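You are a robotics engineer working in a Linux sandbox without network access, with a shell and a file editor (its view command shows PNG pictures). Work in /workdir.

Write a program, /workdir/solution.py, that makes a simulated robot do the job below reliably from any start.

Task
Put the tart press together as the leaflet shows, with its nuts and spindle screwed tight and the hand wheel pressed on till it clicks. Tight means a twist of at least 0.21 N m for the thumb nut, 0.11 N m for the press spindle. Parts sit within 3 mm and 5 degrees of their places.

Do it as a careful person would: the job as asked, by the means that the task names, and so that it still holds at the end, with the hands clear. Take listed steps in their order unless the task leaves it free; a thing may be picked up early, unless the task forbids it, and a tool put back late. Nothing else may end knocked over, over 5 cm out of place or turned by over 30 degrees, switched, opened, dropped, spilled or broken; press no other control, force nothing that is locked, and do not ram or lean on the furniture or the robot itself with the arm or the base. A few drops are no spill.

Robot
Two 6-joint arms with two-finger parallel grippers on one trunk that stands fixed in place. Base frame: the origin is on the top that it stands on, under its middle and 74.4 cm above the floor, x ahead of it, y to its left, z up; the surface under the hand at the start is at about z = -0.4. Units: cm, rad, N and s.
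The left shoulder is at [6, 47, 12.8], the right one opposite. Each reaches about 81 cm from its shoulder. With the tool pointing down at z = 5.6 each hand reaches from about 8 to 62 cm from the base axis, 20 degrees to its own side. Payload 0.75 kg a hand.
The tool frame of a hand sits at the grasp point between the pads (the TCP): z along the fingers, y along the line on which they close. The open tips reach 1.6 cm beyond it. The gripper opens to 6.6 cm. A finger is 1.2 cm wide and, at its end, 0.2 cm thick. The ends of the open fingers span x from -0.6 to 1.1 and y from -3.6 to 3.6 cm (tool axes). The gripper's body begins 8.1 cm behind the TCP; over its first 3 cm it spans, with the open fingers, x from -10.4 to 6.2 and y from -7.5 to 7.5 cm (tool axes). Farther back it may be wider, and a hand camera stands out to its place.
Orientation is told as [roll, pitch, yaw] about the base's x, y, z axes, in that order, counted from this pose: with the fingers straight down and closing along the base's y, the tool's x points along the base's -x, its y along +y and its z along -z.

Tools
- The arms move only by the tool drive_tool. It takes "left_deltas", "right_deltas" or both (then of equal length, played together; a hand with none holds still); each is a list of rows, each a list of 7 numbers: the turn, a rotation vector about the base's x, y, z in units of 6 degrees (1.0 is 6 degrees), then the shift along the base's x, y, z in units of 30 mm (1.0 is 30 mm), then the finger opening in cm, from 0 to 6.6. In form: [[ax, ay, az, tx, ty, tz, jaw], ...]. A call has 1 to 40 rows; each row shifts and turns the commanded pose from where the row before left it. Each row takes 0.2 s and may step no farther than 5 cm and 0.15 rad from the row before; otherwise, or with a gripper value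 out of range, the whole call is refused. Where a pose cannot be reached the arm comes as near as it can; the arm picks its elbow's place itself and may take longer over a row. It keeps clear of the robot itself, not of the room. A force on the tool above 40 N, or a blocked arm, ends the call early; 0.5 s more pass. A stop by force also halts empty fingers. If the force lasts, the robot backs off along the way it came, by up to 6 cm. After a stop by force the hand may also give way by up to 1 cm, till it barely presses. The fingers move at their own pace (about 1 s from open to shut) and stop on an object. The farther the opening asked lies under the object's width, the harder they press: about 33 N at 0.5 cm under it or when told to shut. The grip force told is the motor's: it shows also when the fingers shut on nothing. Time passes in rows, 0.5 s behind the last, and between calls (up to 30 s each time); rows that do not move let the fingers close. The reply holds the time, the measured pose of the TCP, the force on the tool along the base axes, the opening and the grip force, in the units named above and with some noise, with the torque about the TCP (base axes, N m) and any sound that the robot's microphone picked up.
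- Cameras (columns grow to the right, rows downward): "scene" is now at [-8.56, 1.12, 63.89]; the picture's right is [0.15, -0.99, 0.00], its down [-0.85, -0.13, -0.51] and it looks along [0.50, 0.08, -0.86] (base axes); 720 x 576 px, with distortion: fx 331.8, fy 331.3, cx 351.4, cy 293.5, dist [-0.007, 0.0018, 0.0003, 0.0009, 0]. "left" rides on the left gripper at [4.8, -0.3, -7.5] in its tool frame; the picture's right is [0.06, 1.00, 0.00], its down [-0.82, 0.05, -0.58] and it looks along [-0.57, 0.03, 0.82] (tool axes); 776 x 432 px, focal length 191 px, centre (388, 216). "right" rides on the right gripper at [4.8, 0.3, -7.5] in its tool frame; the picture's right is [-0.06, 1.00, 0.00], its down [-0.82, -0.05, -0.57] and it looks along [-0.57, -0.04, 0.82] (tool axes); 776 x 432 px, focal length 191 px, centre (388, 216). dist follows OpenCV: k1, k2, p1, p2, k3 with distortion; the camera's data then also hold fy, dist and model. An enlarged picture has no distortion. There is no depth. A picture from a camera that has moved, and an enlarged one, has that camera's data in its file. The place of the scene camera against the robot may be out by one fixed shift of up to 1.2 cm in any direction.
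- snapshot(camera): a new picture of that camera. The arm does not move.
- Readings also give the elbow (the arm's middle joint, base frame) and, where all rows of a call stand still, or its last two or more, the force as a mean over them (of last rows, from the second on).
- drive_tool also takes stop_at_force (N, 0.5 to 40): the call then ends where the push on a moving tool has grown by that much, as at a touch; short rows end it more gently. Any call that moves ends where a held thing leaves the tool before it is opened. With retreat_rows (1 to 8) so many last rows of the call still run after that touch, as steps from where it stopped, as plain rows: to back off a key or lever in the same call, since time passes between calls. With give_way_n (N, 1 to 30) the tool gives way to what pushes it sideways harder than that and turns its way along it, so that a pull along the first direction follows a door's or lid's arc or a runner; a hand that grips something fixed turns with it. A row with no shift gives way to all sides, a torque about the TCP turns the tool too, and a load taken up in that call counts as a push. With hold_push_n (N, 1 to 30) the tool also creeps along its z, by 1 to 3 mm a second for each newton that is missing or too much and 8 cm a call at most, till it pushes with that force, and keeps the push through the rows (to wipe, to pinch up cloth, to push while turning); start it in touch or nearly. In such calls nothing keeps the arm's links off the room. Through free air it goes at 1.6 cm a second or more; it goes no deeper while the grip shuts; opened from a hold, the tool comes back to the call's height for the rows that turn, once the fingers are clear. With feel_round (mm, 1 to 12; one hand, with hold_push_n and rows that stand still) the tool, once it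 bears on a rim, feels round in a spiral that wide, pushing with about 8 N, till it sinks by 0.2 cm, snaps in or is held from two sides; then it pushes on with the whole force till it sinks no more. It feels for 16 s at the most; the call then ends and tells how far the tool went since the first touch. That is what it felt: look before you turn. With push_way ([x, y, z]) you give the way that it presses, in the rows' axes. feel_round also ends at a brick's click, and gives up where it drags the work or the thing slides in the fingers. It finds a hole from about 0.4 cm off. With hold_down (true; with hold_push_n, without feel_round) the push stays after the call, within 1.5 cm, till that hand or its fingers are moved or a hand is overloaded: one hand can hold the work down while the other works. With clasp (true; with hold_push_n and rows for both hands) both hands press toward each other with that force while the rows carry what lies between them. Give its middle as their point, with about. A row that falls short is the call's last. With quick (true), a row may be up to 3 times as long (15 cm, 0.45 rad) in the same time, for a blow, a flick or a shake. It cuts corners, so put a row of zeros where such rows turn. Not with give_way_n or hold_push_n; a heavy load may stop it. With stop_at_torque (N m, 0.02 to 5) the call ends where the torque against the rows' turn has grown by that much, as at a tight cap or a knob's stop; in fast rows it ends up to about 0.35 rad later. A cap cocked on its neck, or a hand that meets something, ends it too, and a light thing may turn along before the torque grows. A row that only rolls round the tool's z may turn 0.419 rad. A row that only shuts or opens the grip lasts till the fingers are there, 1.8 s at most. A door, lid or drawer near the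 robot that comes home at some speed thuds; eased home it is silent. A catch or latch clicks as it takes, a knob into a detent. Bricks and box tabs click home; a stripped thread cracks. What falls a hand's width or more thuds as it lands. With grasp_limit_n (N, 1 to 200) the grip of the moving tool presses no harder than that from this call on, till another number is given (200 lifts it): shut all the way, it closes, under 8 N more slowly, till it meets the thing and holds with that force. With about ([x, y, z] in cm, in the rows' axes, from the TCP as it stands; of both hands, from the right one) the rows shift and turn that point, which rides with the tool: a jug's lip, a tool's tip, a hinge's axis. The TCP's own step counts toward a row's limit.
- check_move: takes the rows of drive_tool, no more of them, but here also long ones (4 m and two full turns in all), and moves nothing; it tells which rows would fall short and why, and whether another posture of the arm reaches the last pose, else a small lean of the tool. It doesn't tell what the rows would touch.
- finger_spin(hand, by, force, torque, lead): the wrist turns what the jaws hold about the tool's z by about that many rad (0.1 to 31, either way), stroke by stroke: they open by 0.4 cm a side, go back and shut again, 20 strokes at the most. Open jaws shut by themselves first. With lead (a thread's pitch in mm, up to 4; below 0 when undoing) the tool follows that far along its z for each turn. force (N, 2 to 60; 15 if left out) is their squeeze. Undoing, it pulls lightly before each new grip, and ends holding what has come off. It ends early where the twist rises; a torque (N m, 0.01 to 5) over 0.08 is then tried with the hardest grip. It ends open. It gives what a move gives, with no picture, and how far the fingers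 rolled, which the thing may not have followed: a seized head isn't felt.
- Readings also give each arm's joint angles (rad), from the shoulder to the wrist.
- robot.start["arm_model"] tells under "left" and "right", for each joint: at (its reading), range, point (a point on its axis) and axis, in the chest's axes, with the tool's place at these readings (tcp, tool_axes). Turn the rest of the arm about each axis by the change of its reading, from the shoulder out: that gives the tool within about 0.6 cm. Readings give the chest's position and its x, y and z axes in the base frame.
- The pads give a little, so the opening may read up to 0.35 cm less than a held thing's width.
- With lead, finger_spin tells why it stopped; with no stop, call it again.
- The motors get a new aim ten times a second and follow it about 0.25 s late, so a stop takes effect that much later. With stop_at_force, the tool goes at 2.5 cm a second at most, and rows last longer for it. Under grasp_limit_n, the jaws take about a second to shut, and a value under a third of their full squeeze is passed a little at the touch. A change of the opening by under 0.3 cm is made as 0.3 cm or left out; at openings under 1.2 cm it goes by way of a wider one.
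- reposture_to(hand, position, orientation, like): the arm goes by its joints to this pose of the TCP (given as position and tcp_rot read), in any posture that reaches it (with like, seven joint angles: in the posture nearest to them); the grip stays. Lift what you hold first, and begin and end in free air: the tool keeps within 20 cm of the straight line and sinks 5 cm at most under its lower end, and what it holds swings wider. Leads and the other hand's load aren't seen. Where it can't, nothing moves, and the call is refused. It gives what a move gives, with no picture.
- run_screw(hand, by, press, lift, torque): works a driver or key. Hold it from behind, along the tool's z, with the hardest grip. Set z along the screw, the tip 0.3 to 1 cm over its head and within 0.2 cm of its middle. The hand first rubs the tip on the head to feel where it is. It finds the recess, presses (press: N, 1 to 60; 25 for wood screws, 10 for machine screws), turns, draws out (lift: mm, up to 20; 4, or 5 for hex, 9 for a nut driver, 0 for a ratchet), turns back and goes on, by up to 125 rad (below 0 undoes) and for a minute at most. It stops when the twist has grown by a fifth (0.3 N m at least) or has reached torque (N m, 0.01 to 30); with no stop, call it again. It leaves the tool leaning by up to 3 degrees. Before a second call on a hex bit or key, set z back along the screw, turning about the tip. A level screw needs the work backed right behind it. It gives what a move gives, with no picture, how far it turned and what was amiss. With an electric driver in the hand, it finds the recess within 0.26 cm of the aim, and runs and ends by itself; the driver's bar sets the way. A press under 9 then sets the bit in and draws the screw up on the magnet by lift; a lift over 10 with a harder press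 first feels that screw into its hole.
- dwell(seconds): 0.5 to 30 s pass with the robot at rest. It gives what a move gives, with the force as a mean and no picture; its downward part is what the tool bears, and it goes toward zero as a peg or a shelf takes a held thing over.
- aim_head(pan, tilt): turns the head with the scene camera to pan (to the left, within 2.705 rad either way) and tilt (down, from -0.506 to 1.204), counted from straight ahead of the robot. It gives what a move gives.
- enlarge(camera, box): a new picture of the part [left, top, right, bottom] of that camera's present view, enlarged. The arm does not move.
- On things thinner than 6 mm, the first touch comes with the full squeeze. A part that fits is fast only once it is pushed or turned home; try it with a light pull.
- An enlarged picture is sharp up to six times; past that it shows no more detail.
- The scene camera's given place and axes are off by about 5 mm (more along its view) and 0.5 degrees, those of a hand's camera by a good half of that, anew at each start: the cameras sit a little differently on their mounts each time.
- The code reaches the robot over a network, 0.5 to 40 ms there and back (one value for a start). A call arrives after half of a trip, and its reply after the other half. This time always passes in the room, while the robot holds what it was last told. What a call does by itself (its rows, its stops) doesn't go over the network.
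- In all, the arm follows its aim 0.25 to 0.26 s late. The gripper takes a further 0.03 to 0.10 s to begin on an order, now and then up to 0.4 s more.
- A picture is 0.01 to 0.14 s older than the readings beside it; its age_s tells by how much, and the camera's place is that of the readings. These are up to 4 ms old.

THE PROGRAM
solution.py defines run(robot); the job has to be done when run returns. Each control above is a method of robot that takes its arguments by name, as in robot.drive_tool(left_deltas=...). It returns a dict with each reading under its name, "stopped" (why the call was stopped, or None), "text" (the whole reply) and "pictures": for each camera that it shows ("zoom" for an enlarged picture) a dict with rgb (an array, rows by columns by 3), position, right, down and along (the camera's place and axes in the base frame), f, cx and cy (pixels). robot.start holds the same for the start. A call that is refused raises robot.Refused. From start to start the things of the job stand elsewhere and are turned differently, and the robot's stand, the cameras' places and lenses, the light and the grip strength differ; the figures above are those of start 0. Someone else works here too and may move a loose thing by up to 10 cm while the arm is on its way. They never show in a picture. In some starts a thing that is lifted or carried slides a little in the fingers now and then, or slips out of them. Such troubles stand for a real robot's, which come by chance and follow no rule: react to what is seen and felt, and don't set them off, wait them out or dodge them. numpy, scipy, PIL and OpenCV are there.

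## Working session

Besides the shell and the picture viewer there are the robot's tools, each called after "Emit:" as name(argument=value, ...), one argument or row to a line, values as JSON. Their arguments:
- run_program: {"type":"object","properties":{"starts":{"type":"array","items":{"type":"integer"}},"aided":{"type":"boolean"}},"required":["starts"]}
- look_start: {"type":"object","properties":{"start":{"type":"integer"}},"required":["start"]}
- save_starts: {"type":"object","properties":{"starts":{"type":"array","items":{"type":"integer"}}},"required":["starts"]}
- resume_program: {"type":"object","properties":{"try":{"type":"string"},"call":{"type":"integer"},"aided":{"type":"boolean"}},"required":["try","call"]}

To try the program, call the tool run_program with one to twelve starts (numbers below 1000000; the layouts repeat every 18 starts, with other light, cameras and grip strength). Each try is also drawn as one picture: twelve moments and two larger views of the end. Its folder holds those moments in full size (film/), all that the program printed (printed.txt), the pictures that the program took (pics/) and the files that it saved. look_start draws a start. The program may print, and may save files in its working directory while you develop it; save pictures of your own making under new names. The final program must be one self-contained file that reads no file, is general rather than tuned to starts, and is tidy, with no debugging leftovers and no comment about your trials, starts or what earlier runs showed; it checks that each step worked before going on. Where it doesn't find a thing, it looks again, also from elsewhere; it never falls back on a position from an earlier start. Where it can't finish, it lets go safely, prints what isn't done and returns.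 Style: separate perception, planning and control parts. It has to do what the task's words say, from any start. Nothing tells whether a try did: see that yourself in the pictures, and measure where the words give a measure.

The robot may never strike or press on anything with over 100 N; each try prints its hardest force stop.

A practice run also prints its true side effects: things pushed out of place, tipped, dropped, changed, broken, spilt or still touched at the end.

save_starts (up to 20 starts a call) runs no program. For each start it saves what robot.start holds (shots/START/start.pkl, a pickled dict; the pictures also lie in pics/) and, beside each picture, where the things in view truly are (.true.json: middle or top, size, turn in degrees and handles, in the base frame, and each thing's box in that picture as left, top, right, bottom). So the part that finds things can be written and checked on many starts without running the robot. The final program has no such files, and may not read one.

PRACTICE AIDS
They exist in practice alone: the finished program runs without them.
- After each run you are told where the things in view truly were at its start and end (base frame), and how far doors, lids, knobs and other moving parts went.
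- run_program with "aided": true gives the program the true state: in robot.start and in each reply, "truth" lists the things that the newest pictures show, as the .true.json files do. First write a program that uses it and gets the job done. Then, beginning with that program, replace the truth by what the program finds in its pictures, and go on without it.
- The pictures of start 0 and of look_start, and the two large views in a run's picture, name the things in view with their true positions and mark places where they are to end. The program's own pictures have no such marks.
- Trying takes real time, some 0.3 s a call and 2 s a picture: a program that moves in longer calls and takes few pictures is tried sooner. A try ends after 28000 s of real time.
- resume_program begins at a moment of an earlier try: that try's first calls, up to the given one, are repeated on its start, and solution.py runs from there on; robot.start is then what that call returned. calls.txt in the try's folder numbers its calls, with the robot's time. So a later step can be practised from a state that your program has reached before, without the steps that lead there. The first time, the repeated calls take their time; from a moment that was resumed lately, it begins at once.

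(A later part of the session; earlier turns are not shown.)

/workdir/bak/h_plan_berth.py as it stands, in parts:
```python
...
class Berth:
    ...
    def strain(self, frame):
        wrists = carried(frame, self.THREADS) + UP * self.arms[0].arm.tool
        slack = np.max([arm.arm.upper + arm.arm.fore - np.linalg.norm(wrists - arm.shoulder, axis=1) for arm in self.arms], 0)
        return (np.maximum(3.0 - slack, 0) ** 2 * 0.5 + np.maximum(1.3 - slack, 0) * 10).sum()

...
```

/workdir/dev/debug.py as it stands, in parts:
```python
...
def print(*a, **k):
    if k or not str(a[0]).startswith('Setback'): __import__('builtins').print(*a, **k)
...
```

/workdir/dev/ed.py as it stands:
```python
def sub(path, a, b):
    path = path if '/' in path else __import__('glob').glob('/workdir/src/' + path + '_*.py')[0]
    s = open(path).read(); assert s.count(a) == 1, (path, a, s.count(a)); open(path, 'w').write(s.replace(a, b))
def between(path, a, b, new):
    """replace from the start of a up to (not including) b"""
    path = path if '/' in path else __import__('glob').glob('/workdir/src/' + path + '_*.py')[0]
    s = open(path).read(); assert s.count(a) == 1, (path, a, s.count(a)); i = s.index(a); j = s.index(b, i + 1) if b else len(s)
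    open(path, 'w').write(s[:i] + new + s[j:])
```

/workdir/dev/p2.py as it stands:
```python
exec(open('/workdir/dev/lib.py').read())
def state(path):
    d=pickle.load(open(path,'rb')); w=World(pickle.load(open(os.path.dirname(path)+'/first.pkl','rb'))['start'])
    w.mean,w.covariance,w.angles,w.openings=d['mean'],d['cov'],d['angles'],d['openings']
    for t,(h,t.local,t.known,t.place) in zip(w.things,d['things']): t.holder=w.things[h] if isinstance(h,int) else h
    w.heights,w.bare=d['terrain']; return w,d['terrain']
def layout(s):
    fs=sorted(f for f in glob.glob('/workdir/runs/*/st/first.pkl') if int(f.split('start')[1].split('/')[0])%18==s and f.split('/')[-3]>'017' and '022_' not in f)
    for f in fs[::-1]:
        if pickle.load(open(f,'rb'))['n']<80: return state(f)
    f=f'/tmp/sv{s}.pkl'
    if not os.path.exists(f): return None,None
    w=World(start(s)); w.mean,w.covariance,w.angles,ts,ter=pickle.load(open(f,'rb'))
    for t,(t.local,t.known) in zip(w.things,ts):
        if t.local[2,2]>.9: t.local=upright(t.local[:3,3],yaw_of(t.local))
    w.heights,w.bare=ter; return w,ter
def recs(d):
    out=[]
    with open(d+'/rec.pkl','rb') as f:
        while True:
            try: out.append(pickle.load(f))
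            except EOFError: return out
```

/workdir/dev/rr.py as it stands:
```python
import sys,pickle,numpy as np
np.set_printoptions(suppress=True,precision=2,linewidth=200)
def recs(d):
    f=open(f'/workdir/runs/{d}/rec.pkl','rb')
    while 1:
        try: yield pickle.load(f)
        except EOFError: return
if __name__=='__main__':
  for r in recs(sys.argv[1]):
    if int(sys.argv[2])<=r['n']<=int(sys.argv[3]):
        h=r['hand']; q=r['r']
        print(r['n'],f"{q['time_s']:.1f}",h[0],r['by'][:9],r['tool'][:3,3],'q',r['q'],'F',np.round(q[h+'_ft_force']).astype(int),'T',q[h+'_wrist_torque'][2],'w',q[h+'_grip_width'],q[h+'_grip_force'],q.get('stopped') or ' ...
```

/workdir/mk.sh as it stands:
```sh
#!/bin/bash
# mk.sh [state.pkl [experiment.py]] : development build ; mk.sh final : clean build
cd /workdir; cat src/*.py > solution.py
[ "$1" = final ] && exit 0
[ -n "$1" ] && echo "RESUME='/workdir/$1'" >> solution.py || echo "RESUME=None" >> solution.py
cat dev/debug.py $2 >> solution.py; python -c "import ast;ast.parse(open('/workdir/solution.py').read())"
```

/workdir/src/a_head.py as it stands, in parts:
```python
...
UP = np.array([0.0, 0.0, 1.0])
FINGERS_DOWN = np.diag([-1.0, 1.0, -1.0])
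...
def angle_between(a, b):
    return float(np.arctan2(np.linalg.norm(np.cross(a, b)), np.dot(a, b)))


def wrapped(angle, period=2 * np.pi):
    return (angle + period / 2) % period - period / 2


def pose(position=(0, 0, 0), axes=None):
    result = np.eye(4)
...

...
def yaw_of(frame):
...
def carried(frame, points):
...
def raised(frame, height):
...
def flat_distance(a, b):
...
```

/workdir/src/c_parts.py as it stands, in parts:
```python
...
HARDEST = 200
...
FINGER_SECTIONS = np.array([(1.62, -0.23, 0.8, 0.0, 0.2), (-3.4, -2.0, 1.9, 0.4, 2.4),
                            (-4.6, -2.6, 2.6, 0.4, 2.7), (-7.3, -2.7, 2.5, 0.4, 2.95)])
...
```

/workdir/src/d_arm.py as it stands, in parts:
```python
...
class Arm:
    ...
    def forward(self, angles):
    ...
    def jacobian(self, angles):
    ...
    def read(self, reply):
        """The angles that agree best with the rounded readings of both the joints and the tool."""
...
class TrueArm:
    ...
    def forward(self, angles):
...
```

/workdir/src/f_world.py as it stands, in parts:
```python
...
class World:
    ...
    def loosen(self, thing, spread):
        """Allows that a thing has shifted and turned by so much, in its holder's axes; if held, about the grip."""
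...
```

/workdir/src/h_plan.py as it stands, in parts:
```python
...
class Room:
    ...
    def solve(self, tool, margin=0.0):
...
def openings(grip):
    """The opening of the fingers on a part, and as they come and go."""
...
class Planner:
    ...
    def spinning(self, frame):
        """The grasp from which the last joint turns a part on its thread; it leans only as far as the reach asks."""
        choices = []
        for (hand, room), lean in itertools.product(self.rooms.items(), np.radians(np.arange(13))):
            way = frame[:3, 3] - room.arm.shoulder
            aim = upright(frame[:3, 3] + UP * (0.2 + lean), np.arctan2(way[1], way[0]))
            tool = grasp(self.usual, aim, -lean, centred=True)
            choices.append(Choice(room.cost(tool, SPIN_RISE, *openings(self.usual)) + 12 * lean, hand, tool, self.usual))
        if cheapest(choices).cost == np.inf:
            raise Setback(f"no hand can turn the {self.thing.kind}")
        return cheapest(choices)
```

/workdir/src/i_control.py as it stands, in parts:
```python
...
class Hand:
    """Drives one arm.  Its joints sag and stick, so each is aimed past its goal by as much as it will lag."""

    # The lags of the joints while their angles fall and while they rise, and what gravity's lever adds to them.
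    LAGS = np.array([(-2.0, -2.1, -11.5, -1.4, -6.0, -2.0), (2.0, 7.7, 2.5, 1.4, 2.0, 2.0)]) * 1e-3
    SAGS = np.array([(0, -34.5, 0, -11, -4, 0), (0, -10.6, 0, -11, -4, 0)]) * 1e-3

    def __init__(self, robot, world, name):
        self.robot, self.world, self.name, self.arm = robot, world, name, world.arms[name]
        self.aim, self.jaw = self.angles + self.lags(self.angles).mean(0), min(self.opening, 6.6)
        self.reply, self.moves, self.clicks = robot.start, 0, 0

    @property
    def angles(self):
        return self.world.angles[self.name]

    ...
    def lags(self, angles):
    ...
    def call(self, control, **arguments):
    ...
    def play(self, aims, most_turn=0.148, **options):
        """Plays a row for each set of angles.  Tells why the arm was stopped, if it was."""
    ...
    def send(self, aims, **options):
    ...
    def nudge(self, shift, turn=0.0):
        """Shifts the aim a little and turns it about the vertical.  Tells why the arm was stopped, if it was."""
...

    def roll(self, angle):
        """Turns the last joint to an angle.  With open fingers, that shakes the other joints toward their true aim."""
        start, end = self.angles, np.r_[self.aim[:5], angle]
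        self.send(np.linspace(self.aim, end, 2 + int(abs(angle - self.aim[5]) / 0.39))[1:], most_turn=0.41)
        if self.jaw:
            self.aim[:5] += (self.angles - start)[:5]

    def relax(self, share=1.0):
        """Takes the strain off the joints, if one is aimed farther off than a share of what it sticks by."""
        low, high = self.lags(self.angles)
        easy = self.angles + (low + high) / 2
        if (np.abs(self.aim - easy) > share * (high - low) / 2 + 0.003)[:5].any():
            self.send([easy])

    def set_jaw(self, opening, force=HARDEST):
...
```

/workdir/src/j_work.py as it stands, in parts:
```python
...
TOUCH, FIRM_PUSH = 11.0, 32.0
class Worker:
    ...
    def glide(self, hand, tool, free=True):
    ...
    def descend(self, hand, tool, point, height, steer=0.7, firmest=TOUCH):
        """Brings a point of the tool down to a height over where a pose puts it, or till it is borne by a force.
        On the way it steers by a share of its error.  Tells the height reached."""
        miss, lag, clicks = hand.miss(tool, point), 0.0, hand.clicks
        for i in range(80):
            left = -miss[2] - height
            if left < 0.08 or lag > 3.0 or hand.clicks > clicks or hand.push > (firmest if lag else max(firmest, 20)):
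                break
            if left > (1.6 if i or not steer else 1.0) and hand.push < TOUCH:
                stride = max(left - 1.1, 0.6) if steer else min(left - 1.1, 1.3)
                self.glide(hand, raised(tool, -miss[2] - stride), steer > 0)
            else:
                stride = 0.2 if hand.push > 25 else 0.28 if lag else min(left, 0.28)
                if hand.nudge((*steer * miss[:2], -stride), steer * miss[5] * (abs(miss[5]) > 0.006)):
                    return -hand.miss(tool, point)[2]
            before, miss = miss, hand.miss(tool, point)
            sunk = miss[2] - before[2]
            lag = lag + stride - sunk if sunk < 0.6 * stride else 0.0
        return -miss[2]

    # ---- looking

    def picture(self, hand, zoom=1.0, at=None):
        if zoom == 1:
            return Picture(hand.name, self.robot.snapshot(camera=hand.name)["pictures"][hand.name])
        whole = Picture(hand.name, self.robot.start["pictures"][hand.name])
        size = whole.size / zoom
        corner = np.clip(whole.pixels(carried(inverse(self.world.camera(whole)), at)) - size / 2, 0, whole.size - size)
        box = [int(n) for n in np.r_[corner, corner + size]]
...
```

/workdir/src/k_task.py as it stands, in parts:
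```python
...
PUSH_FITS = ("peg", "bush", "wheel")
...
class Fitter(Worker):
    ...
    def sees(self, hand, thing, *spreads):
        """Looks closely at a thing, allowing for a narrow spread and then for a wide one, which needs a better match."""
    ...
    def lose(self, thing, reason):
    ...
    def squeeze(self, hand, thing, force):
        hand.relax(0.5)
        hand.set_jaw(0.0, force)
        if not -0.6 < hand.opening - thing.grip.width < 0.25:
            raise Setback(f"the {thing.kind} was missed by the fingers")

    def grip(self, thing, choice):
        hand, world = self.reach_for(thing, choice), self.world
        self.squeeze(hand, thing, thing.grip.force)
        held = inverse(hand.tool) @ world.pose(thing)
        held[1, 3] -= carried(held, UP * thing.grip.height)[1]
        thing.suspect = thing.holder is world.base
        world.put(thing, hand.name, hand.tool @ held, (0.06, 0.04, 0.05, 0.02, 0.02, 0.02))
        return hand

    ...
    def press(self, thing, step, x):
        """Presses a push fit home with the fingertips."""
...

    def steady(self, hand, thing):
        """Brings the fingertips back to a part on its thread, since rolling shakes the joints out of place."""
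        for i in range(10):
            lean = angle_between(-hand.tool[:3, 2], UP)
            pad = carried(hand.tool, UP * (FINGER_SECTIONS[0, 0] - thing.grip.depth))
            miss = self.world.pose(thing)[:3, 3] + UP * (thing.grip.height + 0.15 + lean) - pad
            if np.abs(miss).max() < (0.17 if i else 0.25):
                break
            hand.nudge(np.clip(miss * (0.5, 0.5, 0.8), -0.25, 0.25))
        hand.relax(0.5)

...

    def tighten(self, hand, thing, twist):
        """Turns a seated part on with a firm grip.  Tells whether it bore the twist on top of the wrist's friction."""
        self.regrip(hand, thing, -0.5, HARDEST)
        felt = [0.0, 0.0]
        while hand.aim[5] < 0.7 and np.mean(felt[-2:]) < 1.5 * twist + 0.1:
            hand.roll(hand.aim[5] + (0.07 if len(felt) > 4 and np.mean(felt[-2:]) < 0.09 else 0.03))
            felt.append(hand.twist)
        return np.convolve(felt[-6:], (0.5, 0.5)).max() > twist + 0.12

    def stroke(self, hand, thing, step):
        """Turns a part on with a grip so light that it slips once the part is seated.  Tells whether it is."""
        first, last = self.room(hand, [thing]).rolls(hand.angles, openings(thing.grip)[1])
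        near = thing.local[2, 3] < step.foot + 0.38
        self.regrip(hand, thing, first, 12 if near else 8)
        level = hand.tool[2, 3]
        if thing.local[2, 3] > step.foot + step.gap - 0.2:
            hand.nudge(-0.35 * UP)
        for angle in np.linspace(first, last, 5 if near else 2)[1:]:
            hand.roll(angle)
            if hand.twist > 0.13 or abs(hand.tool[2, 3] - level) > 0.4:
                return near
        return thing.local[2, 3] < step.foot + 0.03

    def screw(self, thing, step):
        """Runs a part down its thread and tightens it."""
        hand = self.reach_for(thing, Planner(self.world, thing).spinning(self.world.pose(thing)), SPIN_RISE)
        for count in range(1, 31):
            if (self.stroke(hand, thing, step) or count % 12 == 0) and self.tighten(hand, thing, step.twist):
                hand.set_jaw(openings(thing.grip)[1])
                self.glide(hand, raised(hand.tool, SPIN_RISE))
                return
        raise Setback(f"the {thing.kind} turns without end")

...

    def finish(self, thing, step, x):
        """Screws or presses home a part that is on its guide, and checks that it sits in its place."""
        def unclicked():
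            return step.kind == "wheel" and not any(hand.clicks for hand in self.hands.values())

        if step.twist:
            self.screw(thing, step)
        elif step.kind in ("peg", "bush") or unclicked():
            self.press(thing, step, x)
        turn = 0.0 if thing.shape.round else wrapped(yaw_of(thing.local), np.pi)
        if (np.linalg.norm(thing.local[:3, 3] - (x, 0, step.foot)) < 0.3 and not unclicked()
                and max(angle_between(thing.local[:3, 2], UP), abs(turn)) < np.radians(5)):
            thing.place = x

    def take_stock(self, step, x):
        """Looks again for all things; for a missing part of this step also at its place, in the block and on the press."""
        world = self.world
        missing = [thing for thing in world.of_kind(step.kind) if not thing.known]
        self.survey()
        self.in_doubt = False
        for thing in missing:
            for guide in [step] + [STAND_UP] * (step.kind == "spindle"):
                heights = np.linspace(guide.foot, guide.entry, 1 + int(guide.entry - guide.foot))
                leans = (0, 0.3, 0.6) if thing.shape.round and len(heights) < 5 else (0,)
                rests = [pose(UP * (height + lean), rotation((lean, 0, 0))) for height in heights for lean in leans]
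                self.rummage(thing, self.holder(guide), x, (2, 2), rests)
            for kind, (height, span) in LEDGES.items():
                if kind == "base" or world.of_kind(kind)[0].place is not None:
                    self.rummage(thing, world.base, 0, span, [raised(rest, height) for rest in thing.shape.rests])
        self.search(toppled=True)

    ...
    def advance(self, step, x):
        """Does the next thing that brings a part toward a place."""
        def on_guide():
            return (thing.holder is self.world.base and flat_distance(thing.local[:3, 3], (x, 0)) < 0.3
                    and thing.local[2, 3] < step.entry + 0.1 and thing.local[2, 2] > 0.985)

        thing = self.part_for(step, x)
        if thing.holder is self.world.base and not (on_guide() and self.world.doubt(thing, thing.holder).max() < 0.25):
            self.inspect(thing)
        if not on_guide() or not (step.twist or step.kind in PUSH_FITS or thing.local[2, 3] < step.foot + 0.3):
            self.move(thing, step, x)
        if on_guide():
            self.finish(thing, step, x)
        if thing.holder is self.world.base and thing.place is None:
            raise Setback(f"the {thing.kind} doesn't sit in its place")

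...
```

```bash
cd /workdir && python -c "
import cv2
im=cv2.imread('runs/039_start37/ov/0470.jpg'); print(im.shape); cv2.imwrite('/tmp/m.png',cv2.resize(im,None,fx=1500/im.shape[1],fy=1500/im.shape[1],interpolation=cv2.INTER_AREA))"; awk -F'|' '$1>=366 && $1<=402' runs/039_start37/log.txt | cut -c1-170
```

```text
(1142, 2025, 3)
367|486   look tool [-0.5 -0.1 -0.6 -0.1 0.1 0.0] base 0.76 [0.1 -0.1 0.0] spring 0.95 [1.2 1.9 -0.7 2.2 -1.2 -0.0]
369|491   look tool [0.0 0.3 -0.5 0.1 0.0 0.1] base 0.85 [0.0 -0.1 0.0] spring 0.94 [0.5 0.7 -0.3 0.8 -0.6 0.0]
374|497   desc 5 to 12.77 got 12.73 [0.6 -0.2 -0.1 -0.2 0.2] [12.6 18.9 6.6]
375|497   look tool [0.0 -0.3 -0.0 0.0 0.0 -0.0] base 0.82 [-0.0 -0.0 0.0] spring 0.93 [0.2 0.3 0.1 0.3 -0.3 -0.0]
378|500   desc 3 to 11.87 got 11.94 [0.5 0.6 -0.5 0.1 -0.0] [12.3 18.0 6.1]
379|502   desc 1 to 1.00 got 11.44 [-0.9 -2.6 -0.8 0.6 0.0] [2.4 2.4 13.7]
381|504   desc 1 to 12.77 got 12.82 [-0.7 -1.7 -0.3 0.3 0.2] [5.1 9.1 5.7]
382|504   look tool [-0.1 0.1 -0.1 -0.0 0.1 0.0] base 0.81 [0.1 -0.3 -0.0] spring 0.94 [-0.9 -1.3 1.0 -1.3 1.0 0.0]
385|508   desc 3 to 11.87 got 11.81 [-0.5 0.2 0.2 -0.1 -0.2] [11.5 15.1 4.9]
387|511   desc 2 to 1.00 got 11.51 [-1.5 -0.7 -1.2 0.8 0.0] [3.8 5.7 17.7]
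391|515   desc 3 to 12.77 got 12.73 [-0.3 -0.2 -0.8 0.5 -0.0] [2.2 2.0 4.1]
392|515   look tool [-0.2 0.0 -0.0 0.0 -0.0 -0.0] base 0.77 [-0.2 0.1 0.0] spring 0.93 [-0.7 -0.8 0.7 -0.6 0.6 -0.0]
395|518   desc 3 to 11.87 got 11.67 [0.1 -0.3 -0.0 -0.1 0.0] [4.5 6.6 4.6]
399|523   desc 4 to 1.00 got 11.32 [-2.2 -3.7 -1.8 1.3 0.1] [5.3 6.8 21.4]
400|524 SETBACK the spring doesn't go home
402|528 STEP recovered
```

View /tmp/m.png

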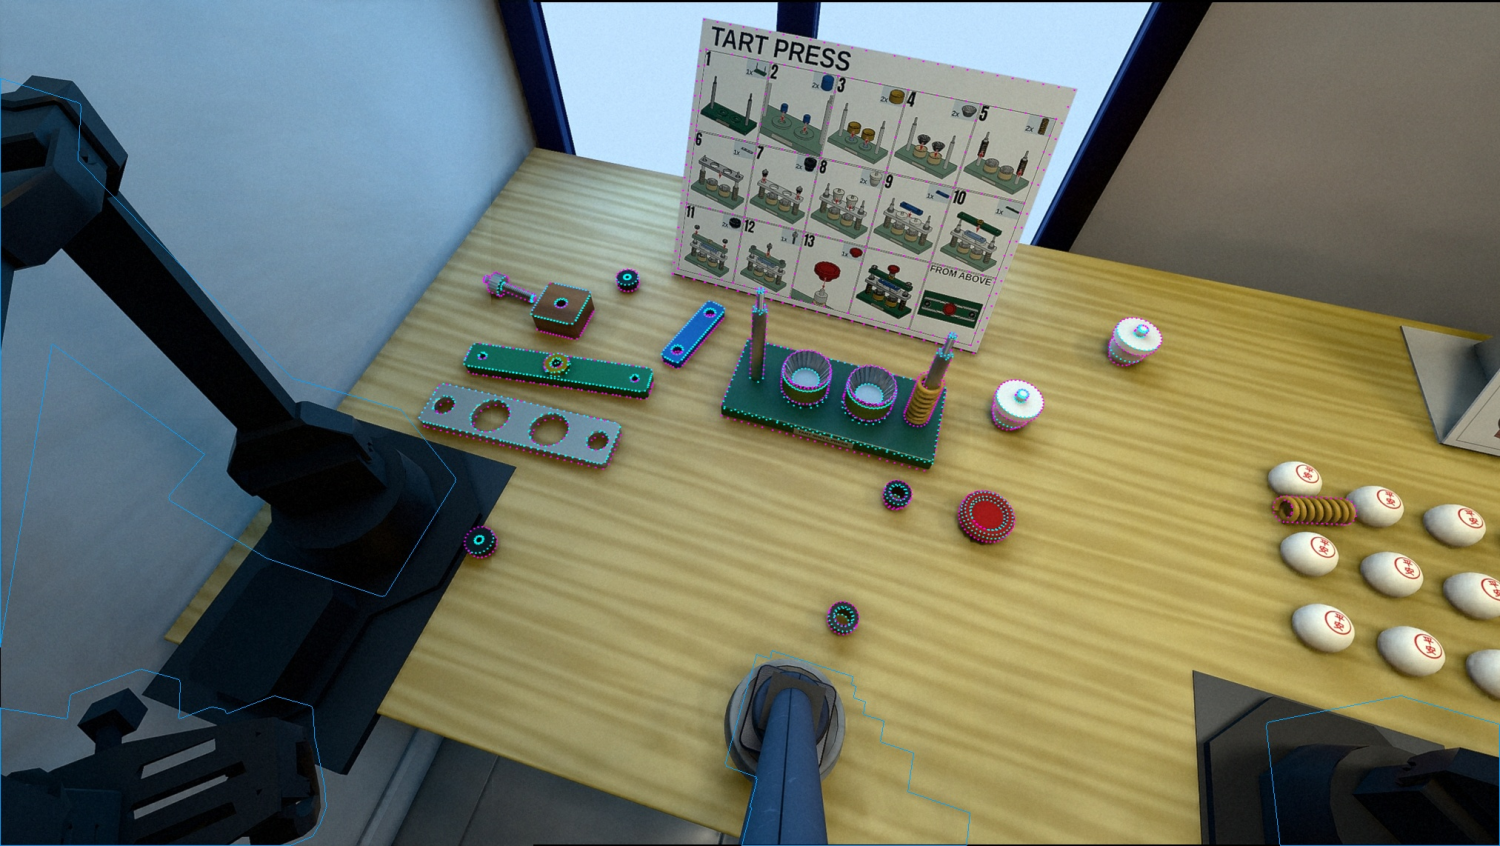

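```bash
cd /workdir && grep -H "passed its limit" runs/039_*/log.txt | grep '!' | cut -c1-150; for s in 43 42; do echo == $s; awk '/STEP bush/{p=1} /STEP punch/{p=0} p' runs/039_start$s/log.txt | grep -E "desc|put|pressed|SETB|STEP" | cut -c1-110 | tail -28; done
```

```text
runs/039_start44/log.txt:1367|1798 ! drive_tool {} stopped in row 3 (left hand): the force on the tool passed its limit at 40 N (the readings are from
runs/039_start44/log.txt:1432|1880 ! drive_tool {} stopped in row 4 (left hand): the force on the tool passed its limit at 40 N (the readings are from
runs/039_start49/log.txt:130|164 ! drive_tool {} stopped in row 2 (left hand): the force on the tool passed its limit at 45 N (the readings are from a
runs/039_start50/log.txt:131|170 ! drive_tool {} stopped in row 2 (left hand): the force on the tool passed its limit at 44 N (the readings are from a
== 43
644|885   desc 3 to 4.85 got 4.66 [-0.5 0.7 -0.0 -0.1 0.1] [3.5 7.4 5.8]
650|892   desc 6 to -0.60 got 0.50 [-0.8 -0.9 -0.7 0.6 -0.1] [2.9 4.7 13.2]
657|898   desc 7 to -0.60 got 0.11 [-0.9 -1.7 -1.5 1.3 -0.4] [-1.1 -3.7 25.0]
661|902 put bush on base [-96.8 -0.4 93.4 0.7 0.6 -145.3]
670|921   desc 5 to 0.41 got 0.49 [-0.5 -1.8 0.1 0.2 -0.2] [12.9 -17.9 3.4]
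682|932   desc 12 to -0.70 got 0.15 [-0.7 -1.1 2.7 1.9 -0.1] [5.3 -6.6 17.4]
686|936 pressed [-96.7 0.2 93.1 0.5 -1.0 0.0]
686|936 STEP bush 9.7
695|956   desc 6 to 0.00 got -0.04 [-0.1 -0.5 0.0 -0.0 -0.0] [3.8 0.8 6.2]
704|966 SETBACK dropped on purpose
707|970 STEP recovered
722|995   desc 6 to 0.00 got -0.10 [0.3 -0.0 0.0 0.1 0.1] [1.5 2.8 4.9]
733|1013   desc 5 to 0.60 got 0.67 [0.2 -0.0 0.2 0.1 -0.0] [-1.3 -1.1 3.9]
738|1018   desc 5 to -0.80 got -0.02 [-2.3 -3.0 -0.9 0.2 0.3] [-2.2 -3.5 12.4]
742|1022 put bush None [150.1 -6.8 14.4 0.3 89.7 -0.1]
750|1044   desc 5 to 0.00 got -0.22 [1.0 -1.5 -0.6 -0.2 0.1] [-2.5 5.4 4.7]
762|1061   desc 6 to 0.60 got 0.56 [-0.1 0.2 0.1 0.1 0.2] [1.1 -1.3 4.0]
765|1064   desc 3 to -0.80 got -0.05 [-0.8 0.3 0.2 -0.2 -0.2] [4.8 -6.1 12.6]
769|1067 put bush None [80.7 129.5 -0.0 -0.0 0.0 136.4]
776|1076   desc 5 to 0.00 got 0.04 [-0.4 -0.2 0.0 0.0 0.2] [-0.1 0.0 4.5]
788|1091   desc 6 to 5.75 got 5.78 [0.1 -1.1 0.2 0.1 0.2] [7.5 -4.9 0.5]
793|1095   desc 4 to 4.85 got 4.90 [0.3 0.5 -0.2 -0.3 0.2] [12.9 -8.9 3.9]
800|1103   desc 7 to -0.60 got 0.32 [-0.6 0.6 0.5 0.5 0.2] [7.6 -5.1 18.1]
804|1107   desc 4 to -0.60 got 0.12 [-1.0 1.1 0.8 1.1 0.3] [1.7 -0.5 24.9]
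808|1111 put bush on base [96.8 -0.6 92.8 0.3 -0.4 126.0]
816|1121   desc 5 to 0.38 got 0.45 [-0.6 0.0 0.2 0.2 0.0] [2.2 -1.9 6.5]
828|1132   desc 12 to -0.70 got -0.13 [0.1 -0.3 1.2 1.8 0.5] [3.1 -2.5 34.1]
832|1136 pressed [96.9 -0.6 92.0 0.3 -0.0 0.0]
== 42
548|768 STEP bush -9.7
556|786   desc 5 to 0.00 got 0.07 [-0.4 -0.7 0.2 0.0 0.1] [1.4 -0.4 3.8]
566|798   desc 4 to 5.75 got 5.72 [0.4 0.7 0.3 -0.3 -0.1] [2.2 3.4 5.0]
571|802   desc 4 to 4.85 got 4.80 [-0.6 0.1 0.0 -0.2 -0.0] [1.1 2.4 4.3]
578|810   desc 7 to -0.60 got 0.36 [-0.8 -0.8 -0.5 0.4 -0.3] [3.6 3.3 13.7]
586|818   desc 8 to -0.60 got -0.02 [-1.8 -2.4 -1.8 1.5 -0.4] [-3.0 -6.3 24.8]
590|821 put bush on base [-96.8 -0.2 93.6 0.7 -0.3 -120.8]
599|832   desc 6 to 0.45 got 0.17 [1.1 0.6 -0.0 -0.0 -0.3] [14.2 18.0 2.1]
610|842   desc 11 to -0.70 got 0.16 [0.9 0.3 -2.4 1.7 -0.3] [2.3 3.9 16.2]
614|846 pressed [-96.4 -0.4 93.2 0.1 -0.5 0.0]
614|846 STEP bush 9.7
631|872   desc 14 to 0.00 got 0.79 [-1.2 -0.5 0.2 -0.2 -0.3] [0.6 -3.8 5.0]
631|872 SETBACK the bush isn't free to be gripped
632|873 SETBACK the left arm ended 3 cm off
646|892   desc 12 to 0.00 got 1.06 [-1.6 0.2 -0.2 0.2 -0.2] [0.8 -3.2 5.0]
646|892 SETBACK the bush isn't free to be gripped
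647|894 SETBACK the left arm ended 3 cm off
654|906   desc 5 to 0.00 got -0.02 [0.5 -0.5 0.1 -0.1 -0.3] [0.1 -2.7 5.8]
668|923   desc 8 to 5.75 got 5.68 [-0.6 -0.3 0.3 0.8 0.0] [8.9 -4.9 4.4]
673|927   desc 4 to 4.85 got 4.66 [1.4 -0.5 0.4 0.8 0.2] [7.7 -4.5 4.3]
679|934   desc 6 to -0.60 got 0.40 [-0.3 -0.4 0.4 0.4 0.0] [3.6 -0.4 13.8]
684|938   desc 5 to -0.60 got -0.08 [-0.4 0.3 1.2 0.9 0.0] [2.9 0.5 27.0]
688|942 put bush on base [97.4 -0.4 91.8 -0.6 0.4 -72.4]
696|955   desc 5 to 0.33 got 0.33 [0.3 -0.2 0.3 0.2 0.1] [2.1 -2.7 5.5]
706|964   desc 10 to -0.70 got -0.12 [0.5 -0.5 1.2 1.2 0.2] [-2.6 2.2 35.2]
711|969 pressed [96.6 -0.6 92.2 0.4 0.4 -0.0]
```

```bash
cd /workdir/dev && python rr.py 039_start43 668 684 | cut -c1-130; python rr.py 039_start50 120 133 | cut -c1-150; cat > pf.py <<'P'
# final pushes of presses: python dev/pf.py RUNGLOB
exec(open('/workdir/dev/p2.py').read())
import re
for d in sorted(sum([glob.glob('/workdir/runs/'+a+'*') for a in sys.argv[1:]],[])):
    L=open(d+'/log.txt').read().split('\n'); o=[]
    for i,l in enumerate(L):
        if 'STEP' in l and 'recov' not in l: k=(l.split()+['-'])[2]
        if 'desc' in l: last=l
        if 'pressed' in l:
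            F=[float(v) for v in last.split('[')[-1][:-1].split()]; z=float(l.split('[')[1].split()[2])
            o.append(f"{k[0]} {z-dict(peg=22,bush=92,wheel=185)[k]:+.1f} F{F[2]:.0f}/{np.hypot(*F[:2]):.0f}")
    print(d[-2:],' | '.join(o))
P
python pf.py 037 039
```

```text
668 918.8 l nudge [35.34  2.39 14.36] q [-0.97  0.54  1.07 -0.04  1.4  -0.01] F [ 13 -18   4] T 0.02 w 2.23 0.0  
669 919.7 l nudge [35.36  2.33 14.37] q [-0.97  0.54  1.07 -0.04  1.4  -0.01] F [  9 -15   3] T 0.02 w 2.23 0.1  
670 920.6 l nudge [35.28  2.46 13.71] q [-0.97  0.54  1.09 -0.04  1.38 -0.01] F [ 13 -18   3] T 0.01 w 2.23 0.0  
671 921.6 l nudge [35.27  2.49 13.45] q [-0.97  0.54  1.1  -0.04  1.37 -0.01] F [ 13 -18   3] T 0.02 w 2.23 0.0  
672 922.5 l nudge [35.32  2.38 13.38] q [-0.97  0.54  1.1  -0.04  1.36 -0.01] F [ 11 -17   3] T -0.02 w 2.23 0.1  
673 923.4 l nudge [35.31  2.4  13.35] q [-0.97  0.54  1.11 -0.04  1.35 -0.01] F [ 11 -16   5] T 0.01 w 2.23 0.0  
674 924.3 l nudge [35.3   2.41 13.34] q [-0.97  0.53  1.12 -0.04  1.34 -0.01] F [ 11 -16   7] T 0.01 w 2.23 0.1  
675 925.2 l nudge [35.3   2.41 13.35] q [-0.97  0.53  1.13 -0.04  1.33 -0.01] F [ 11 -15   7] T -0.02 w 2.23 0.0  
676 926.2 l nudge [35.28  2.43 13.35] q [-0.97  0.52  1.14 -0.04  1.32 -0.01] F [ 11 -14  10] T -0.05 w 2.23 0.2  
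677 927.1 l nudge [35.28  2.42 13.35] q [-0.97  0.52  1.15 -0.04  1.31 -0.01] F [ 10 -13  10] T -0.04 w 2.23 0.1  
678 928.0 l nudge [35.28  2.42 13.35] q [-0.97  0.52  1.15 -0.04  1.31 -0.01] F [ 10 -10  12] T 0.01 w 2.23 0.1  
679 928.9 l nudge [35.28  2.43 13.35] q [-0.97  0.51  1.15 -0.04  1.3  -0.01] F [  9 -12  13] T -0.01 w 2.23 0.1  
680 929.8 l nudge [35.28  2.43 13.37] q [-0.97  0.51  1.17 -0.04  1.29 -0.01] F [  8 -11  15] T 0.02 w 2.23 0.1  
681 930.7 l nudge [35.26  2.44 13.37] q [-0.97  0.5   1.18 -0.04  1.28 -0.01] F [ 6 -9 17] T 0.01 w 2.23 0.0  
682 931.7 l nudge [35.27  2.43 13.37] q [-0.97  0.5   1.18 -0.04  1.28 -0.01] F [ 5 -7 17] T -0.02 w 2.23 0.1  
683 932.8 l send [35.22  2.5  14.44] q [-0.97  0.5   1.15 -0.04  1.32 -0.01] F [ 0  1 -6] T 0.08 w 2.23 0.1  
684 933.9 l send [35.23  2.49 14.7 ] q [-0.97  0.49  1.15 -0.04  1.32 -0.01] F [ 6 -7 -2] T -0.05 w 4.23 0.1  
120 159.1 l nudge [33.12 16.81  6.67] q [-0.83  0.28  1.77 -0.04  1.08 -0.04] F [ 1 -1  5] T 0.01 w 1.04 0.1  
121 160.0 l nudge [33.15 16.77  6.41] q [-0.83  0.28  1.77 -0.05  1.08 -0.04] F [ 1 -2  5] T -0.03 w 1.04 0.0  
122 161.0 l nudge [33.08 16.8   6.2 ] q [-0.83  0.28  1.77 -0.05  1.07 -0.04] F [ 2 -1  5] T -0.05 w 1.04 0.1  
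123 161.9 l nudge [33.14 16.76  5.95] q [-0.83  0.29  1.77 -0.05  1.06 -0.04] F [ 0 -1  5] T -0.02 w 1.04 0.0  
124 162.9 l nudge [33.12 16.78  5.74] q [-0.83  0.29  1.78 -0.05  1.05 -0.04] F [ 1 -2  5] T 0.03 w 1.04 0.0  
125 163.8 l nudge [33.12 16.78  5.73] q [-0.83  0.29  1.78 -0.05  1.05 -0.04] F [ 2 -1 15] T -0.06 w 1.04 0.0  
126 164.8 l nudge [33.11 16.77  5.73] q [-0.83  0.29  1.78 -0.05  1.05 -0.04] F [ 0  2 21] T -0.09 w 1.04 0.0  
127 165.7 l nudge [33.1  16.78  5.72] q [-0.83  0.29  1.79 -0.05  1.04 -0.03] F [-2  2 24] T -0.02 w 1.04 0.1  
128 166.7 l nudge [33.11 16.78  5.72] q [-0.83  0.29  1.79 -0.05  1.04 -0.04] F [-2  2 29] T -0.01 w 1.04 0.1  
129 167.6 l nudge [33.1  16.78  5.73] q [-0.83  0.28  1.79 -0.05  1.04 -0.04] F [-7  6 31] T 0.01 w 1.04 0.1  
130 168.6 l nudge [33.1  16.78  5.72] q [-0.83  0.28  1.79 -0.05  1.03 -0.04] F [-6  4 34] T 0.01 w 1.04 0.1  
131 170.0 l nudge [33.11 16.79  5.75] q [-0.83  0.28  1.79 -0.05  1.03 -0.03] F [0 2 3] T -0.02 w 1.04 0.0 stopped in row 2 (left hand): the force on 
132 171.1 l send [33.35 16.49  7.25] q [-0.83  0.26  1.77 -0.05  1.06 -0.04] F [ 0  1 -8] T -0.01 w 1.04 0.0  
133 172.3 l send [33.34 16.47  7.26] q [-0.83  0.26  1.77 -0.05  1.06 -0.03] F [-1  0 -7] T -0.01 w 3.15 0.0  
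36 p +0.6 F36/3 | p +0.8 F39/7 | b +0.2 F36/2 | b -0.3 F36/2
37 p +0.6 F35/7 | p +0.6 F34/6 | b +0.1 F36/6 | b +0.2 F35/1
39 p +0.7 F36/4 | p +0.7 F37/7 | b +0.3 F24/4 | b +0.0 F35/1
40 p +1.7 F35/5 | p +1.5 F37/4 | b +0.9 F35/3 | b +0.9 F38/4
41 p +0.6 F34/4 | p +0.5 F36/2 | b +0.2 F20/4 | b +0.5 F34/1
43 p +0.4 F34/2 | p +0.8 F34/6 | b +0.2 F32/1 | b +0.4 F35/2
45 p +0.5 F34/5 | p +1.1 F35/4 | b +1.1 F21/9 | b +0.1 F30/3
47 p +0.6 F29/4 | p +1.0 F37/5 | b +0.4 F22/4 | b +0.5 F36/2
48 p +0.4 F36/4 | p +1.0 F36/5 | b +1.0 F18/4 | b +0.4 F37/2
50 p +0.7 F34/4 | p +1.2 F37/7 | b +0.4 F35/2
51 
53 p +0.4 F35/6 | p +0.8 F37/7 | b -0.4 F20/5 | b +0.4 F36/5
37 p +0.6 F34/7 | p +0.7 F34/3
41 p +0.5 F36/4 | p +0.2 F38/2 | b -0.2 F21/7 | b +0.4 F36/1
42 p +0.4 F37/2 | p +1.1 F38/7 | b +1.2 F16/5 | b +0.2 F35/3
43 p +0.5 F35/1 | p +0.5 F34/2 | b +1.1 F17/8 | b +0.0 F34/4
44 p +0.8 F35/4 | p +0.5 F36/2 | b +0.3 F36/0 | b +1.2 F29/3
47 p +0.5 F33/1 | p +0.9 F38/6 | b +0.3 F22/0 | b +0.4 F35/1
49 p +0.5 F34/4 | p +0.4 F5/2 | b +0.3 F35/2 | b +0.0 F35/2
50 p +0.8 F36/13 | p +0.9 F3/2 | b +0.1 F34/1 | b +0.1 F39/3
51 p +0.5 F34/11 | p +0.9 F35/5 | b +0.0 F38/4 | b +0.1 F35/4 | w +0.8 F24/11 | w +0.3 F23/12
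53 p +0.8 F37/6 | p +0.8 F35/9 | b -0.5 F22/5 | b -0.2 F37/4
```

```bash
cd /workdir
cat > /tmp/e.py <<'P'
exec(open('/workdir/dev/ed.py').read())
sub('i', '''    SAGS = np.array([(0, -34.5, 0, -11, -4, 0), (0, -10.6, 0, -11, -4, 0)]) * 1e-3
''', '''    SAGS = np.array([(0, -34.5, 0, -11, -4, 0), (0, -10.6, 0, -11, -4, 0)]) * 1e-3
    SHOULDER_STIFFNESS = 15000.0
''')
between('i', '    def roll(self, angle):', '    def relax(', '''    def bend(self, shift):
        """Shifts the aim a little by waist, elbow and wrist.  The shoulder, which sticks most, is left where it is."""
        ways = np.transpose([(1, 0, 0, 0, 0, 0), (0, 0, 1, 0, -1, 0), (0, 0, 0, 0, 1, 0)])
        self.send([self.aim + ways @ np.linalg.solve(self.arm.jacobian(self.angles)[:3] @ ways, shift)] * 2)

    def bear_down(self, force):
        """Presses harder by about some force, with the shoulder alone.  Tells why the arm was stopped, if it was."""
        lever = flat_distance(self.tool[:3, 3], self.arm.shoulder)
        return self.play([self.aim + (0, force * lever / self.SHOULDER_STIFFNESS, 0, 0, 0, 0)] * 2)

    def roll(self, angle):
        """Turns the last joint to an angle."""
        end = np.r_[self.aim[:5], angle]
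        self.send(np.linspace(self.aim, end, 2 + int(abs(angle - self.aim[5]) / 0.39))[1:], most_turn=0.41)

    def settle(self):
        """Lets the joints rest where they are, without strain.  Unlike rows, this sets their aim outright."""
        easy = self.angles + self.lags(self.angles).mean(0)
        tool = self.arm.forward(easy)
        self.call("reposture_to", hand=self.name, position=tool[:3, 3].tolist(),
                  orientation=Rotation.from_matrix(tool[:3, :3] @ FINGERS_DOWN.T).as_euler("xyz").tolist(),
                  like=list(self.reply[self.name + "_joint angles"]))
        self.aim = easy

''')
between('j', '''            else:
                stride = 0.2 if hand.push > 25''', '''            before, miss = miss''', '''            elif lag and hand.push > TOUCH:
                stride = 0.15
                if hand.bear_down(3.0):
                    return -hand.miss(tool, point)[2]
            else:
                stride = 0.2 if hand.push > 25 else 0.28 if lag else min(left, 0.28)
                if hand.nudge((*steer * miss[:2], -stride), steer * miss[5] * (abs(miss[5]) > 0.006)):
                    return -hand.miss(tool, point)[2]
''')
between('j', '''        miss, lag, clicks = hand.miss(tool, point), 0.0, hand.clicks''', '''    # ---- looking''', '''        miss, lag, clicks, stopped = hand.miss(tool, point), 0.0, hand.clicks, None
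        for i in range(80):
            left, borne = -miss[2] - height, hand.push > TOUCH
            if (left < 0.08 or stopped or lag > 3.0 + 2.0 * borne or hand.clicks > clicks
                    or hand.push > (firmest if lag else max(firmest, 20))):
                break
            if left > (1.6 if i or not steer else 1.0) and not borne:
                stride = max(left - 1.1, 0.6) if steer else min(left - 1.1, 1.3)
                self.glide(hand, raised(tool, -miss[2] - stride), steer > 0)
            elif lag and borne:
                stride, stopped = 0.15, hand.bear_down(3.0)
            else:
                stride = 0.2 if hand.push > 25 else 0.28 if lag else min(left, 0.28)
                stopped = hand.nudge((*steer * miss[:2], -stride), steer * miss[5] * (abs(miss[5]) > 0.006))
            before, miss = miss, hand.miss(tool, point)
            sunk = miss[2] - before[2]
            lag = lag + stride - sunk if sunk < 0.6 * stride else 0.0
        return -miss[2]

''')
sub('k', '''        hand.relax(0.5)
        hand.set_jaw(0.0, force)''', '''        hand.set_jaw(0.0, force)''')
sub('k', '''        self.squeeze(hand, thing, thing.grip.force)
''', '''        hand.relax(0.5)
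        self.squeeze(hand, thing, thing.grip.force)
''')
between('k', '    def steady(self', '    def tighten(', '''    def steady(self, hand, thing, step, rise=0.0):
        """Brings the open fingertips to a height over their hold on a part, which is deeper till the part is seated."""
        for _ in range(8):
            lean = angle_between(-hand.tool[:3, 2], UP)
            height = thing.grip.height + 0.15 + lean - np.clip(thing.local[2, 3] - step.foot, 0, lean + 0.05) + rise
            pad = carried(hand.tool, UP * (FINGER_SECTIONS[0, 0] - thing.grip.depth))
            miss = self.world.pose(thing)[:3, 3] + UP * height - pad
            if np.abs(miss).max() < 0.14 + 0.25 * rise:
                return
            hand.bend(np.clip(miss * (0.7, 0.7, 0.9), -0.6, 0.6))

    def regrip(self, hand, thing, step, roll, force):
        """Lets go of a part on its thread, turns the last joint to an angle, and grips the part again."""
        hand.set_jaw(openings(thing.grip)[1])
        hand.settle()
        self.steady(hand, thing, step, 0.45)
        hand.roll(roll)
        self.world.loosen(self.world.base, (0.03, 0.03, 0, 0, 0, 0.003))
        if not self.sees(hand, thing, (0, 0, 0.15, 0, 0, 0), (0.05, 0.05, 0.4, 0.03, 0.03, 0)):
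            self.lose(thing, "has left its thread")
        self.steady(hand, thing, step)
        self.squeeze(hand, thing, force)

''')
between('k', '    def tighten(', '    def stroke(', '''    def tighten(self, hand, thing, step):
        """Turns a seated part on with a firm grip.  Tells whether it bore its twist on top of the wrist's friction."""
        self.regrip(hand, thing, step, -0.5, HARDEST)
        felt = [0.0, 0.0]
        while hand.aim[5] < 0.7 and np.mean(felt[-2:]) < 1.5 * step.twist + 0.1:
            hand.roll(hand.aim[5] + (0.07 if len(felt) > 4 and np.mean(felt[-2:]) < 0.09 else 0.03))
            felt.append(hand.twist)
        return np.convolve(felt[-6:], (0.5, 0.5)).max() > step.twist + 0.12

''')
sub('k', 'self.regrip(hand, thing, first, 12', 'self.regrip(hand, thing, step, first, 12')
sub('k', '            hand.nudge(-0.35 * UP)\n', '            hand.bend(-0.15 * UP)\n')
sub('k', 'self.tighten(hand, thing, step.twist)', 'self.tighten(hand, thing, step)')
between('k', '    def finish(self', '    def take_stock(', '''    def is_seated(self, thing, step, x):
        turn = 0.0 if thing.shape.round else wrapped(yaw_of(thing.local), np.pi)
        return (thing.holder is self.world.base and np.abs(thing.local[:3, 3] - (x, 0, step.foot)).max() < 0.3
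                and max(angle_between(thing.local[:3, 2], UP), abs(turn)) < np.radians(5))

    def finish(self, thing, step, x):
        """Screws or presses home a part that is on its guide, and checks that it sits in its place."""
        def unclicked():
            return step.kind == "wheel" and not any(hand.clicks for hand in self.hands.values())

        if step.twist:
            self.screw(thing, step)
        elif step.kind in ("peg", "bush") or unclicked():
            self.press(thing, step, x)
        if self.is_seated(thing, step, x) and not unclicked():
            thing.place = x

''')
sub('k', 'step.kind in PUSH_FITS or thing.local[2, 3] < step.foot + 0.3)', 'step.kind in PUSH_FITS or self.is_seated(thing, step, x))')
sub('h', 'np.radians(np.arange(13))', 'np.radians(np.arange(19))')
P
python /tmp/e.py && cat > dev/x_top.py <<'P'

# experiment: only the upper parts
STEPS = tuple(s for s in STEPS if s.kind in ('spring', 'plate', 'bush', 'bridge', 'nut', 'spindle', 'wheel'))
P
cat > dev/x_nut.py <<'P'

# experiment: only bridge and screwed parts
STEPS = tuple(s for s in STEPS if s.kind in ('bridge', 'nut', 'spindle', 'wheel'))
P
./mk.sh
```

```text
(no output)
```

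```bash
cd /workdir && ./mk.sh "" dev/x_nut.py
```

```text
(no output)
```

Emit:
run_program(
  starts=[42,44,47],
)

```text
start 42: the program ran to its end; ended at 866 s after 645 calls; force stops 0; side effects: none; picture: runs/041_start42/film.png
truly, at the start (base frame, cm): tart press base middle [39.7, 8.2, 7.9], turned -85.0 degrees; centring peg middle [12.7, 37.1, 0.4], turned -79.0 degrees; cup die middle [26.9, 10.7, 0.8], turned 93.0 degrees; fluted tart tin middle [12.1, -14.2, 0.6], turned 25.0 degrees; pillar spring middle [27.9, -2.3, 3.0], turned 173.0 degrees; guide bush middle [7.5, 4.4, 0.6], turned -98.0 degrees; shell punch middle [33.1, -15.4, 2.3], turned -84.0 degrees; centring peg middle [32.8, 26.1, 0.4], turned 6.0 degrees; cup die middle [40.5, -24.7, 0.8], turned 64.0 degrees; fluted tart tin middle [56.5, -26.3, 0.6], turned 172.0 degrees; pillar spring middle [40.7, -12.1, 3.0], turned 16.0 degrees; guide bush middle [17.1, 1.2, 0.6], turned 132.0 degrees; shell punch middle [15.7, -31.6, 2.3], turned -108.0 degrees; punch plate middle [26.2, 36.6, 0.1], turned -92.0 degrees; pressure bar middle [51.9, 31.8, 0.1], turned 164.0 degrees; press bridge middle [48.0, 52.6, 0.7], turned -7.0 degrees
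truly, at the end (base frame, cm): tart press base middle [40.0, 8.0, 7.9], turned -87.0 degrees; centring peg middle [12.7, 37.1, 0.4], turned -79.0 degrees; cup die middle [26.9, 10.7, 0.8], turned 93.0 degrees; fluted tart tin middle [12.1, -14.2, 0.6], turned 25.0 degrees; pillar spring middle [27.9, -2.3, 3.0], turned 173.0 degrees; guide bush middle [7.5, 4.4, 0.6], turned -98.0 degrees; shell punch middle [33.1, -15.4, 2.3], turned -84.0 degrees; centring peg middle [32.8, 26.1, 0.4], turned 6.0 degrees; cup die middle [40.5, -24.7, 0.8], turned 64.0 degrees; fluted tart tin middle [56.5, -26.3, 0.6], turned 172.0 degrees; pillar spring middle [40.7, -12.1, 3.0], turned 16.0 degrees; guide bush middle [17.1, 1.2, 0.6], turned 132.0 degrees; shell punch middle [15.7, -31.6, 2.3], turned -108.0 degrees; punch plate middle [26.2, 36.6, 0.1], turned -92.0 degrees; pressure bar middle [51.9, 31.8, 0.1], turned 164.0 degrees; press bridge middle [40.0, 8.1, 14.7], turned 93.0 degrees
The press is put together.

start 44: the program ran to its end; ended at 775 s after 584 calls; force stops 0; side effects: none; picture: runs/041_start44/film.png
truly, at the start (base frame, cm): tart press base middle [39.3, 7.9, 7.6], turned -172.0 degrees; centring peg middle [38.9, 19.6, 0.1], turned 41.0 degrees; cup die middle [30.9, -23.2, 0.6], turned -34.0 degrees; fluted tart tin middle [34.4, -7.2, 0.3], turned -103.0 degrees; pillar spring middle [18.7, -14.0, 2.7], turned 120.0 degrees; guide bush middle [45.7, 23.1, 0.4], turned 152.0 degrees; shell punch middle [40.8, -21.9, 2.0], turned -177.0 degrees; centring peg middle [23.4, -12.4, 0.1], turned -75.0 degrees; cup die middle [44.3, -6.3, 0.6], turned -96.0 degrees; fluted tart tin middle [28.8, -37.6, 0.3], turned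 -57.0 degrees; pillar spring middle [10.0, -16.2, 2.7], turned -114.0 degrees; guide bush middle [18.7, -1.7, 0.4], turned 11.0 degrees; shell punch middle [19.1, -34.4, 2.0], turned -111.0 degrees; punch plate middle [24.7, 34.1, -0.1], turned -86.0 degrees; pressure bar middle [10.7, 15.6, -0.1], turned -52.0 degrees; press bridge middle [34.4, 39.7, 0.5], turned -96.0 degrees
truly, at the end (base frame, cm): tart press base middle [39.3, 7.9, 7.6], turned -172.0 degrees; centring peg middle [38.9, 19.6, 0.1], turned 41.0 degrees; cup die middle [30.9, -23.2, 0.6], turned -34.0 degrees; fluted tart tin middle [34.4, -7.2, 0.3], turned -103.0 degrees; pillar spring middle [18.7, -14.0, 2.7], turned 120.0 degrees; guide bush middle [45.7, 23.1, 0.4], turned 152.0 degrees; shell punch middle [40.8, -21.9, 2.0], turned -177.0 degrees; centring peg middle [23.4, -12.4, 0.1], turned -75.0 degrees; cup die middle [44.3, -6.3, 0.6], turned -96.0 degrees; fluted tart tin middle [28.8, -37.6, 0.3], turned -57.0 degrees; pillar spring middle [10.0, -16.2, 2.7], turned -114.0 degrees; guide bush middle [18.7, -1.7, 0.4], turned 11.0 degrees; shell punch middle [19.1, -34.4, 2.0], turned -111.0 degrees; punch plate middle [24.7, 34.1, -0.1], turned -86.0 degrees; pressure bar middle [10.7, 15.6, -0.1], turned -52.0 degrees; press bridge middle [39.4, 7.9, 14.5], turned -172.0 degrees
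The press is put together.

start 47: the program ran to its end; ended at 877 s after 639 calls; force stops 0; side effects: none; picture: runs/041_start47/film.png
truly, at the start (base frame, cm): tart press base middle [38.6, 2.4, 7.8], turned -95.0 degrees; centring peg middle [45.6, 34.3, 0.3], turned -10.0 degrees; cup die middle [14.5, -24.3, 0.7], turned -73.0 degrees; fluted tart tin middle [24.2, -29.7, 0.5], turned 126.0 degrees; pillar spring middle [38.2, -39.9, 2.9], turned 135.0 degrees; guide bush middle [35.0, -14.3, 0.5], turned -4.0 degrees; shell punch middle [47.1, -18.3, 2.2], turned 56.0 degrees; centring peg middle [26.1, -9.7, 0.3], turned -166.0 degrees; cup die middle [9.9, -11.5, 0.7], turned 51.0 degrees; fluted tart tin middle [24.0, 3.2, 0.5], turned 160.0 degrees; pillar spring middle [30.9, -21.4, 2.9], turned 65.0 degrees; guide bush middle [25.5, 10.7, 0.5], turned 67.0 degrees; shell punch middle [35.3, -30.1, 2.2], turned -87.0 degrees; punch plate middle [12.4, 24.4, 0.0], turned -139.0 degrees; pressure bar middle [50.8, 17.3, 0.0], turned 108.0 degrees; press bridge middle [37.5, 31.1, 0.6], turned -95.0 degrees
truly, at the end (base frame, cm): tart press base middle [38.6, 2.4, 7.8], turned -95.0 degrees; centring peg middle [45.6, 34.3, 0.3], turned -10.0 degrees; cup die middle [14.5, -24.3, 0.7], turned -73.0 degrees; fluted tart tin middle [24.2, -29.7, 0.5], turned 126.0 degrees; pillar spring middle [38.2, -39.9, 2.9], turned 135.0 degrees; guide bush middle [35.0, -14.3, 0.5], turned -4.0 degrees; shell punch middle [47.1, -18.3, 2.2], turned 56.0 degrees; centring peg middle [26.1, -9.7, 0.3], turned -166.0 degrees; cup die middle [9.9, -11.7, 0.7], turned 50.0 degrees; fluted tart tin middle [24.0, 3.2, 0.5], turned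 160.0 degrees; pillar spring middle [30.9, -21.4, 2.9], turned 65.0 degrees; guide bush middle [25.5, 10.7, 0.5], turned 67.0 degrees; shell punch middle [35.3, -30.1, 2.2], turned -87.0 degrees; punch plate middle [12.4, 24.4, 0.0], turned -139.0 degrees; pressure bar middle [50.8, 17.3, 0.0], turned 108.0 degrees; press bridge middle [38.6, 2.5, 14.6], turned 85.0 degrees
The press is put together.
```

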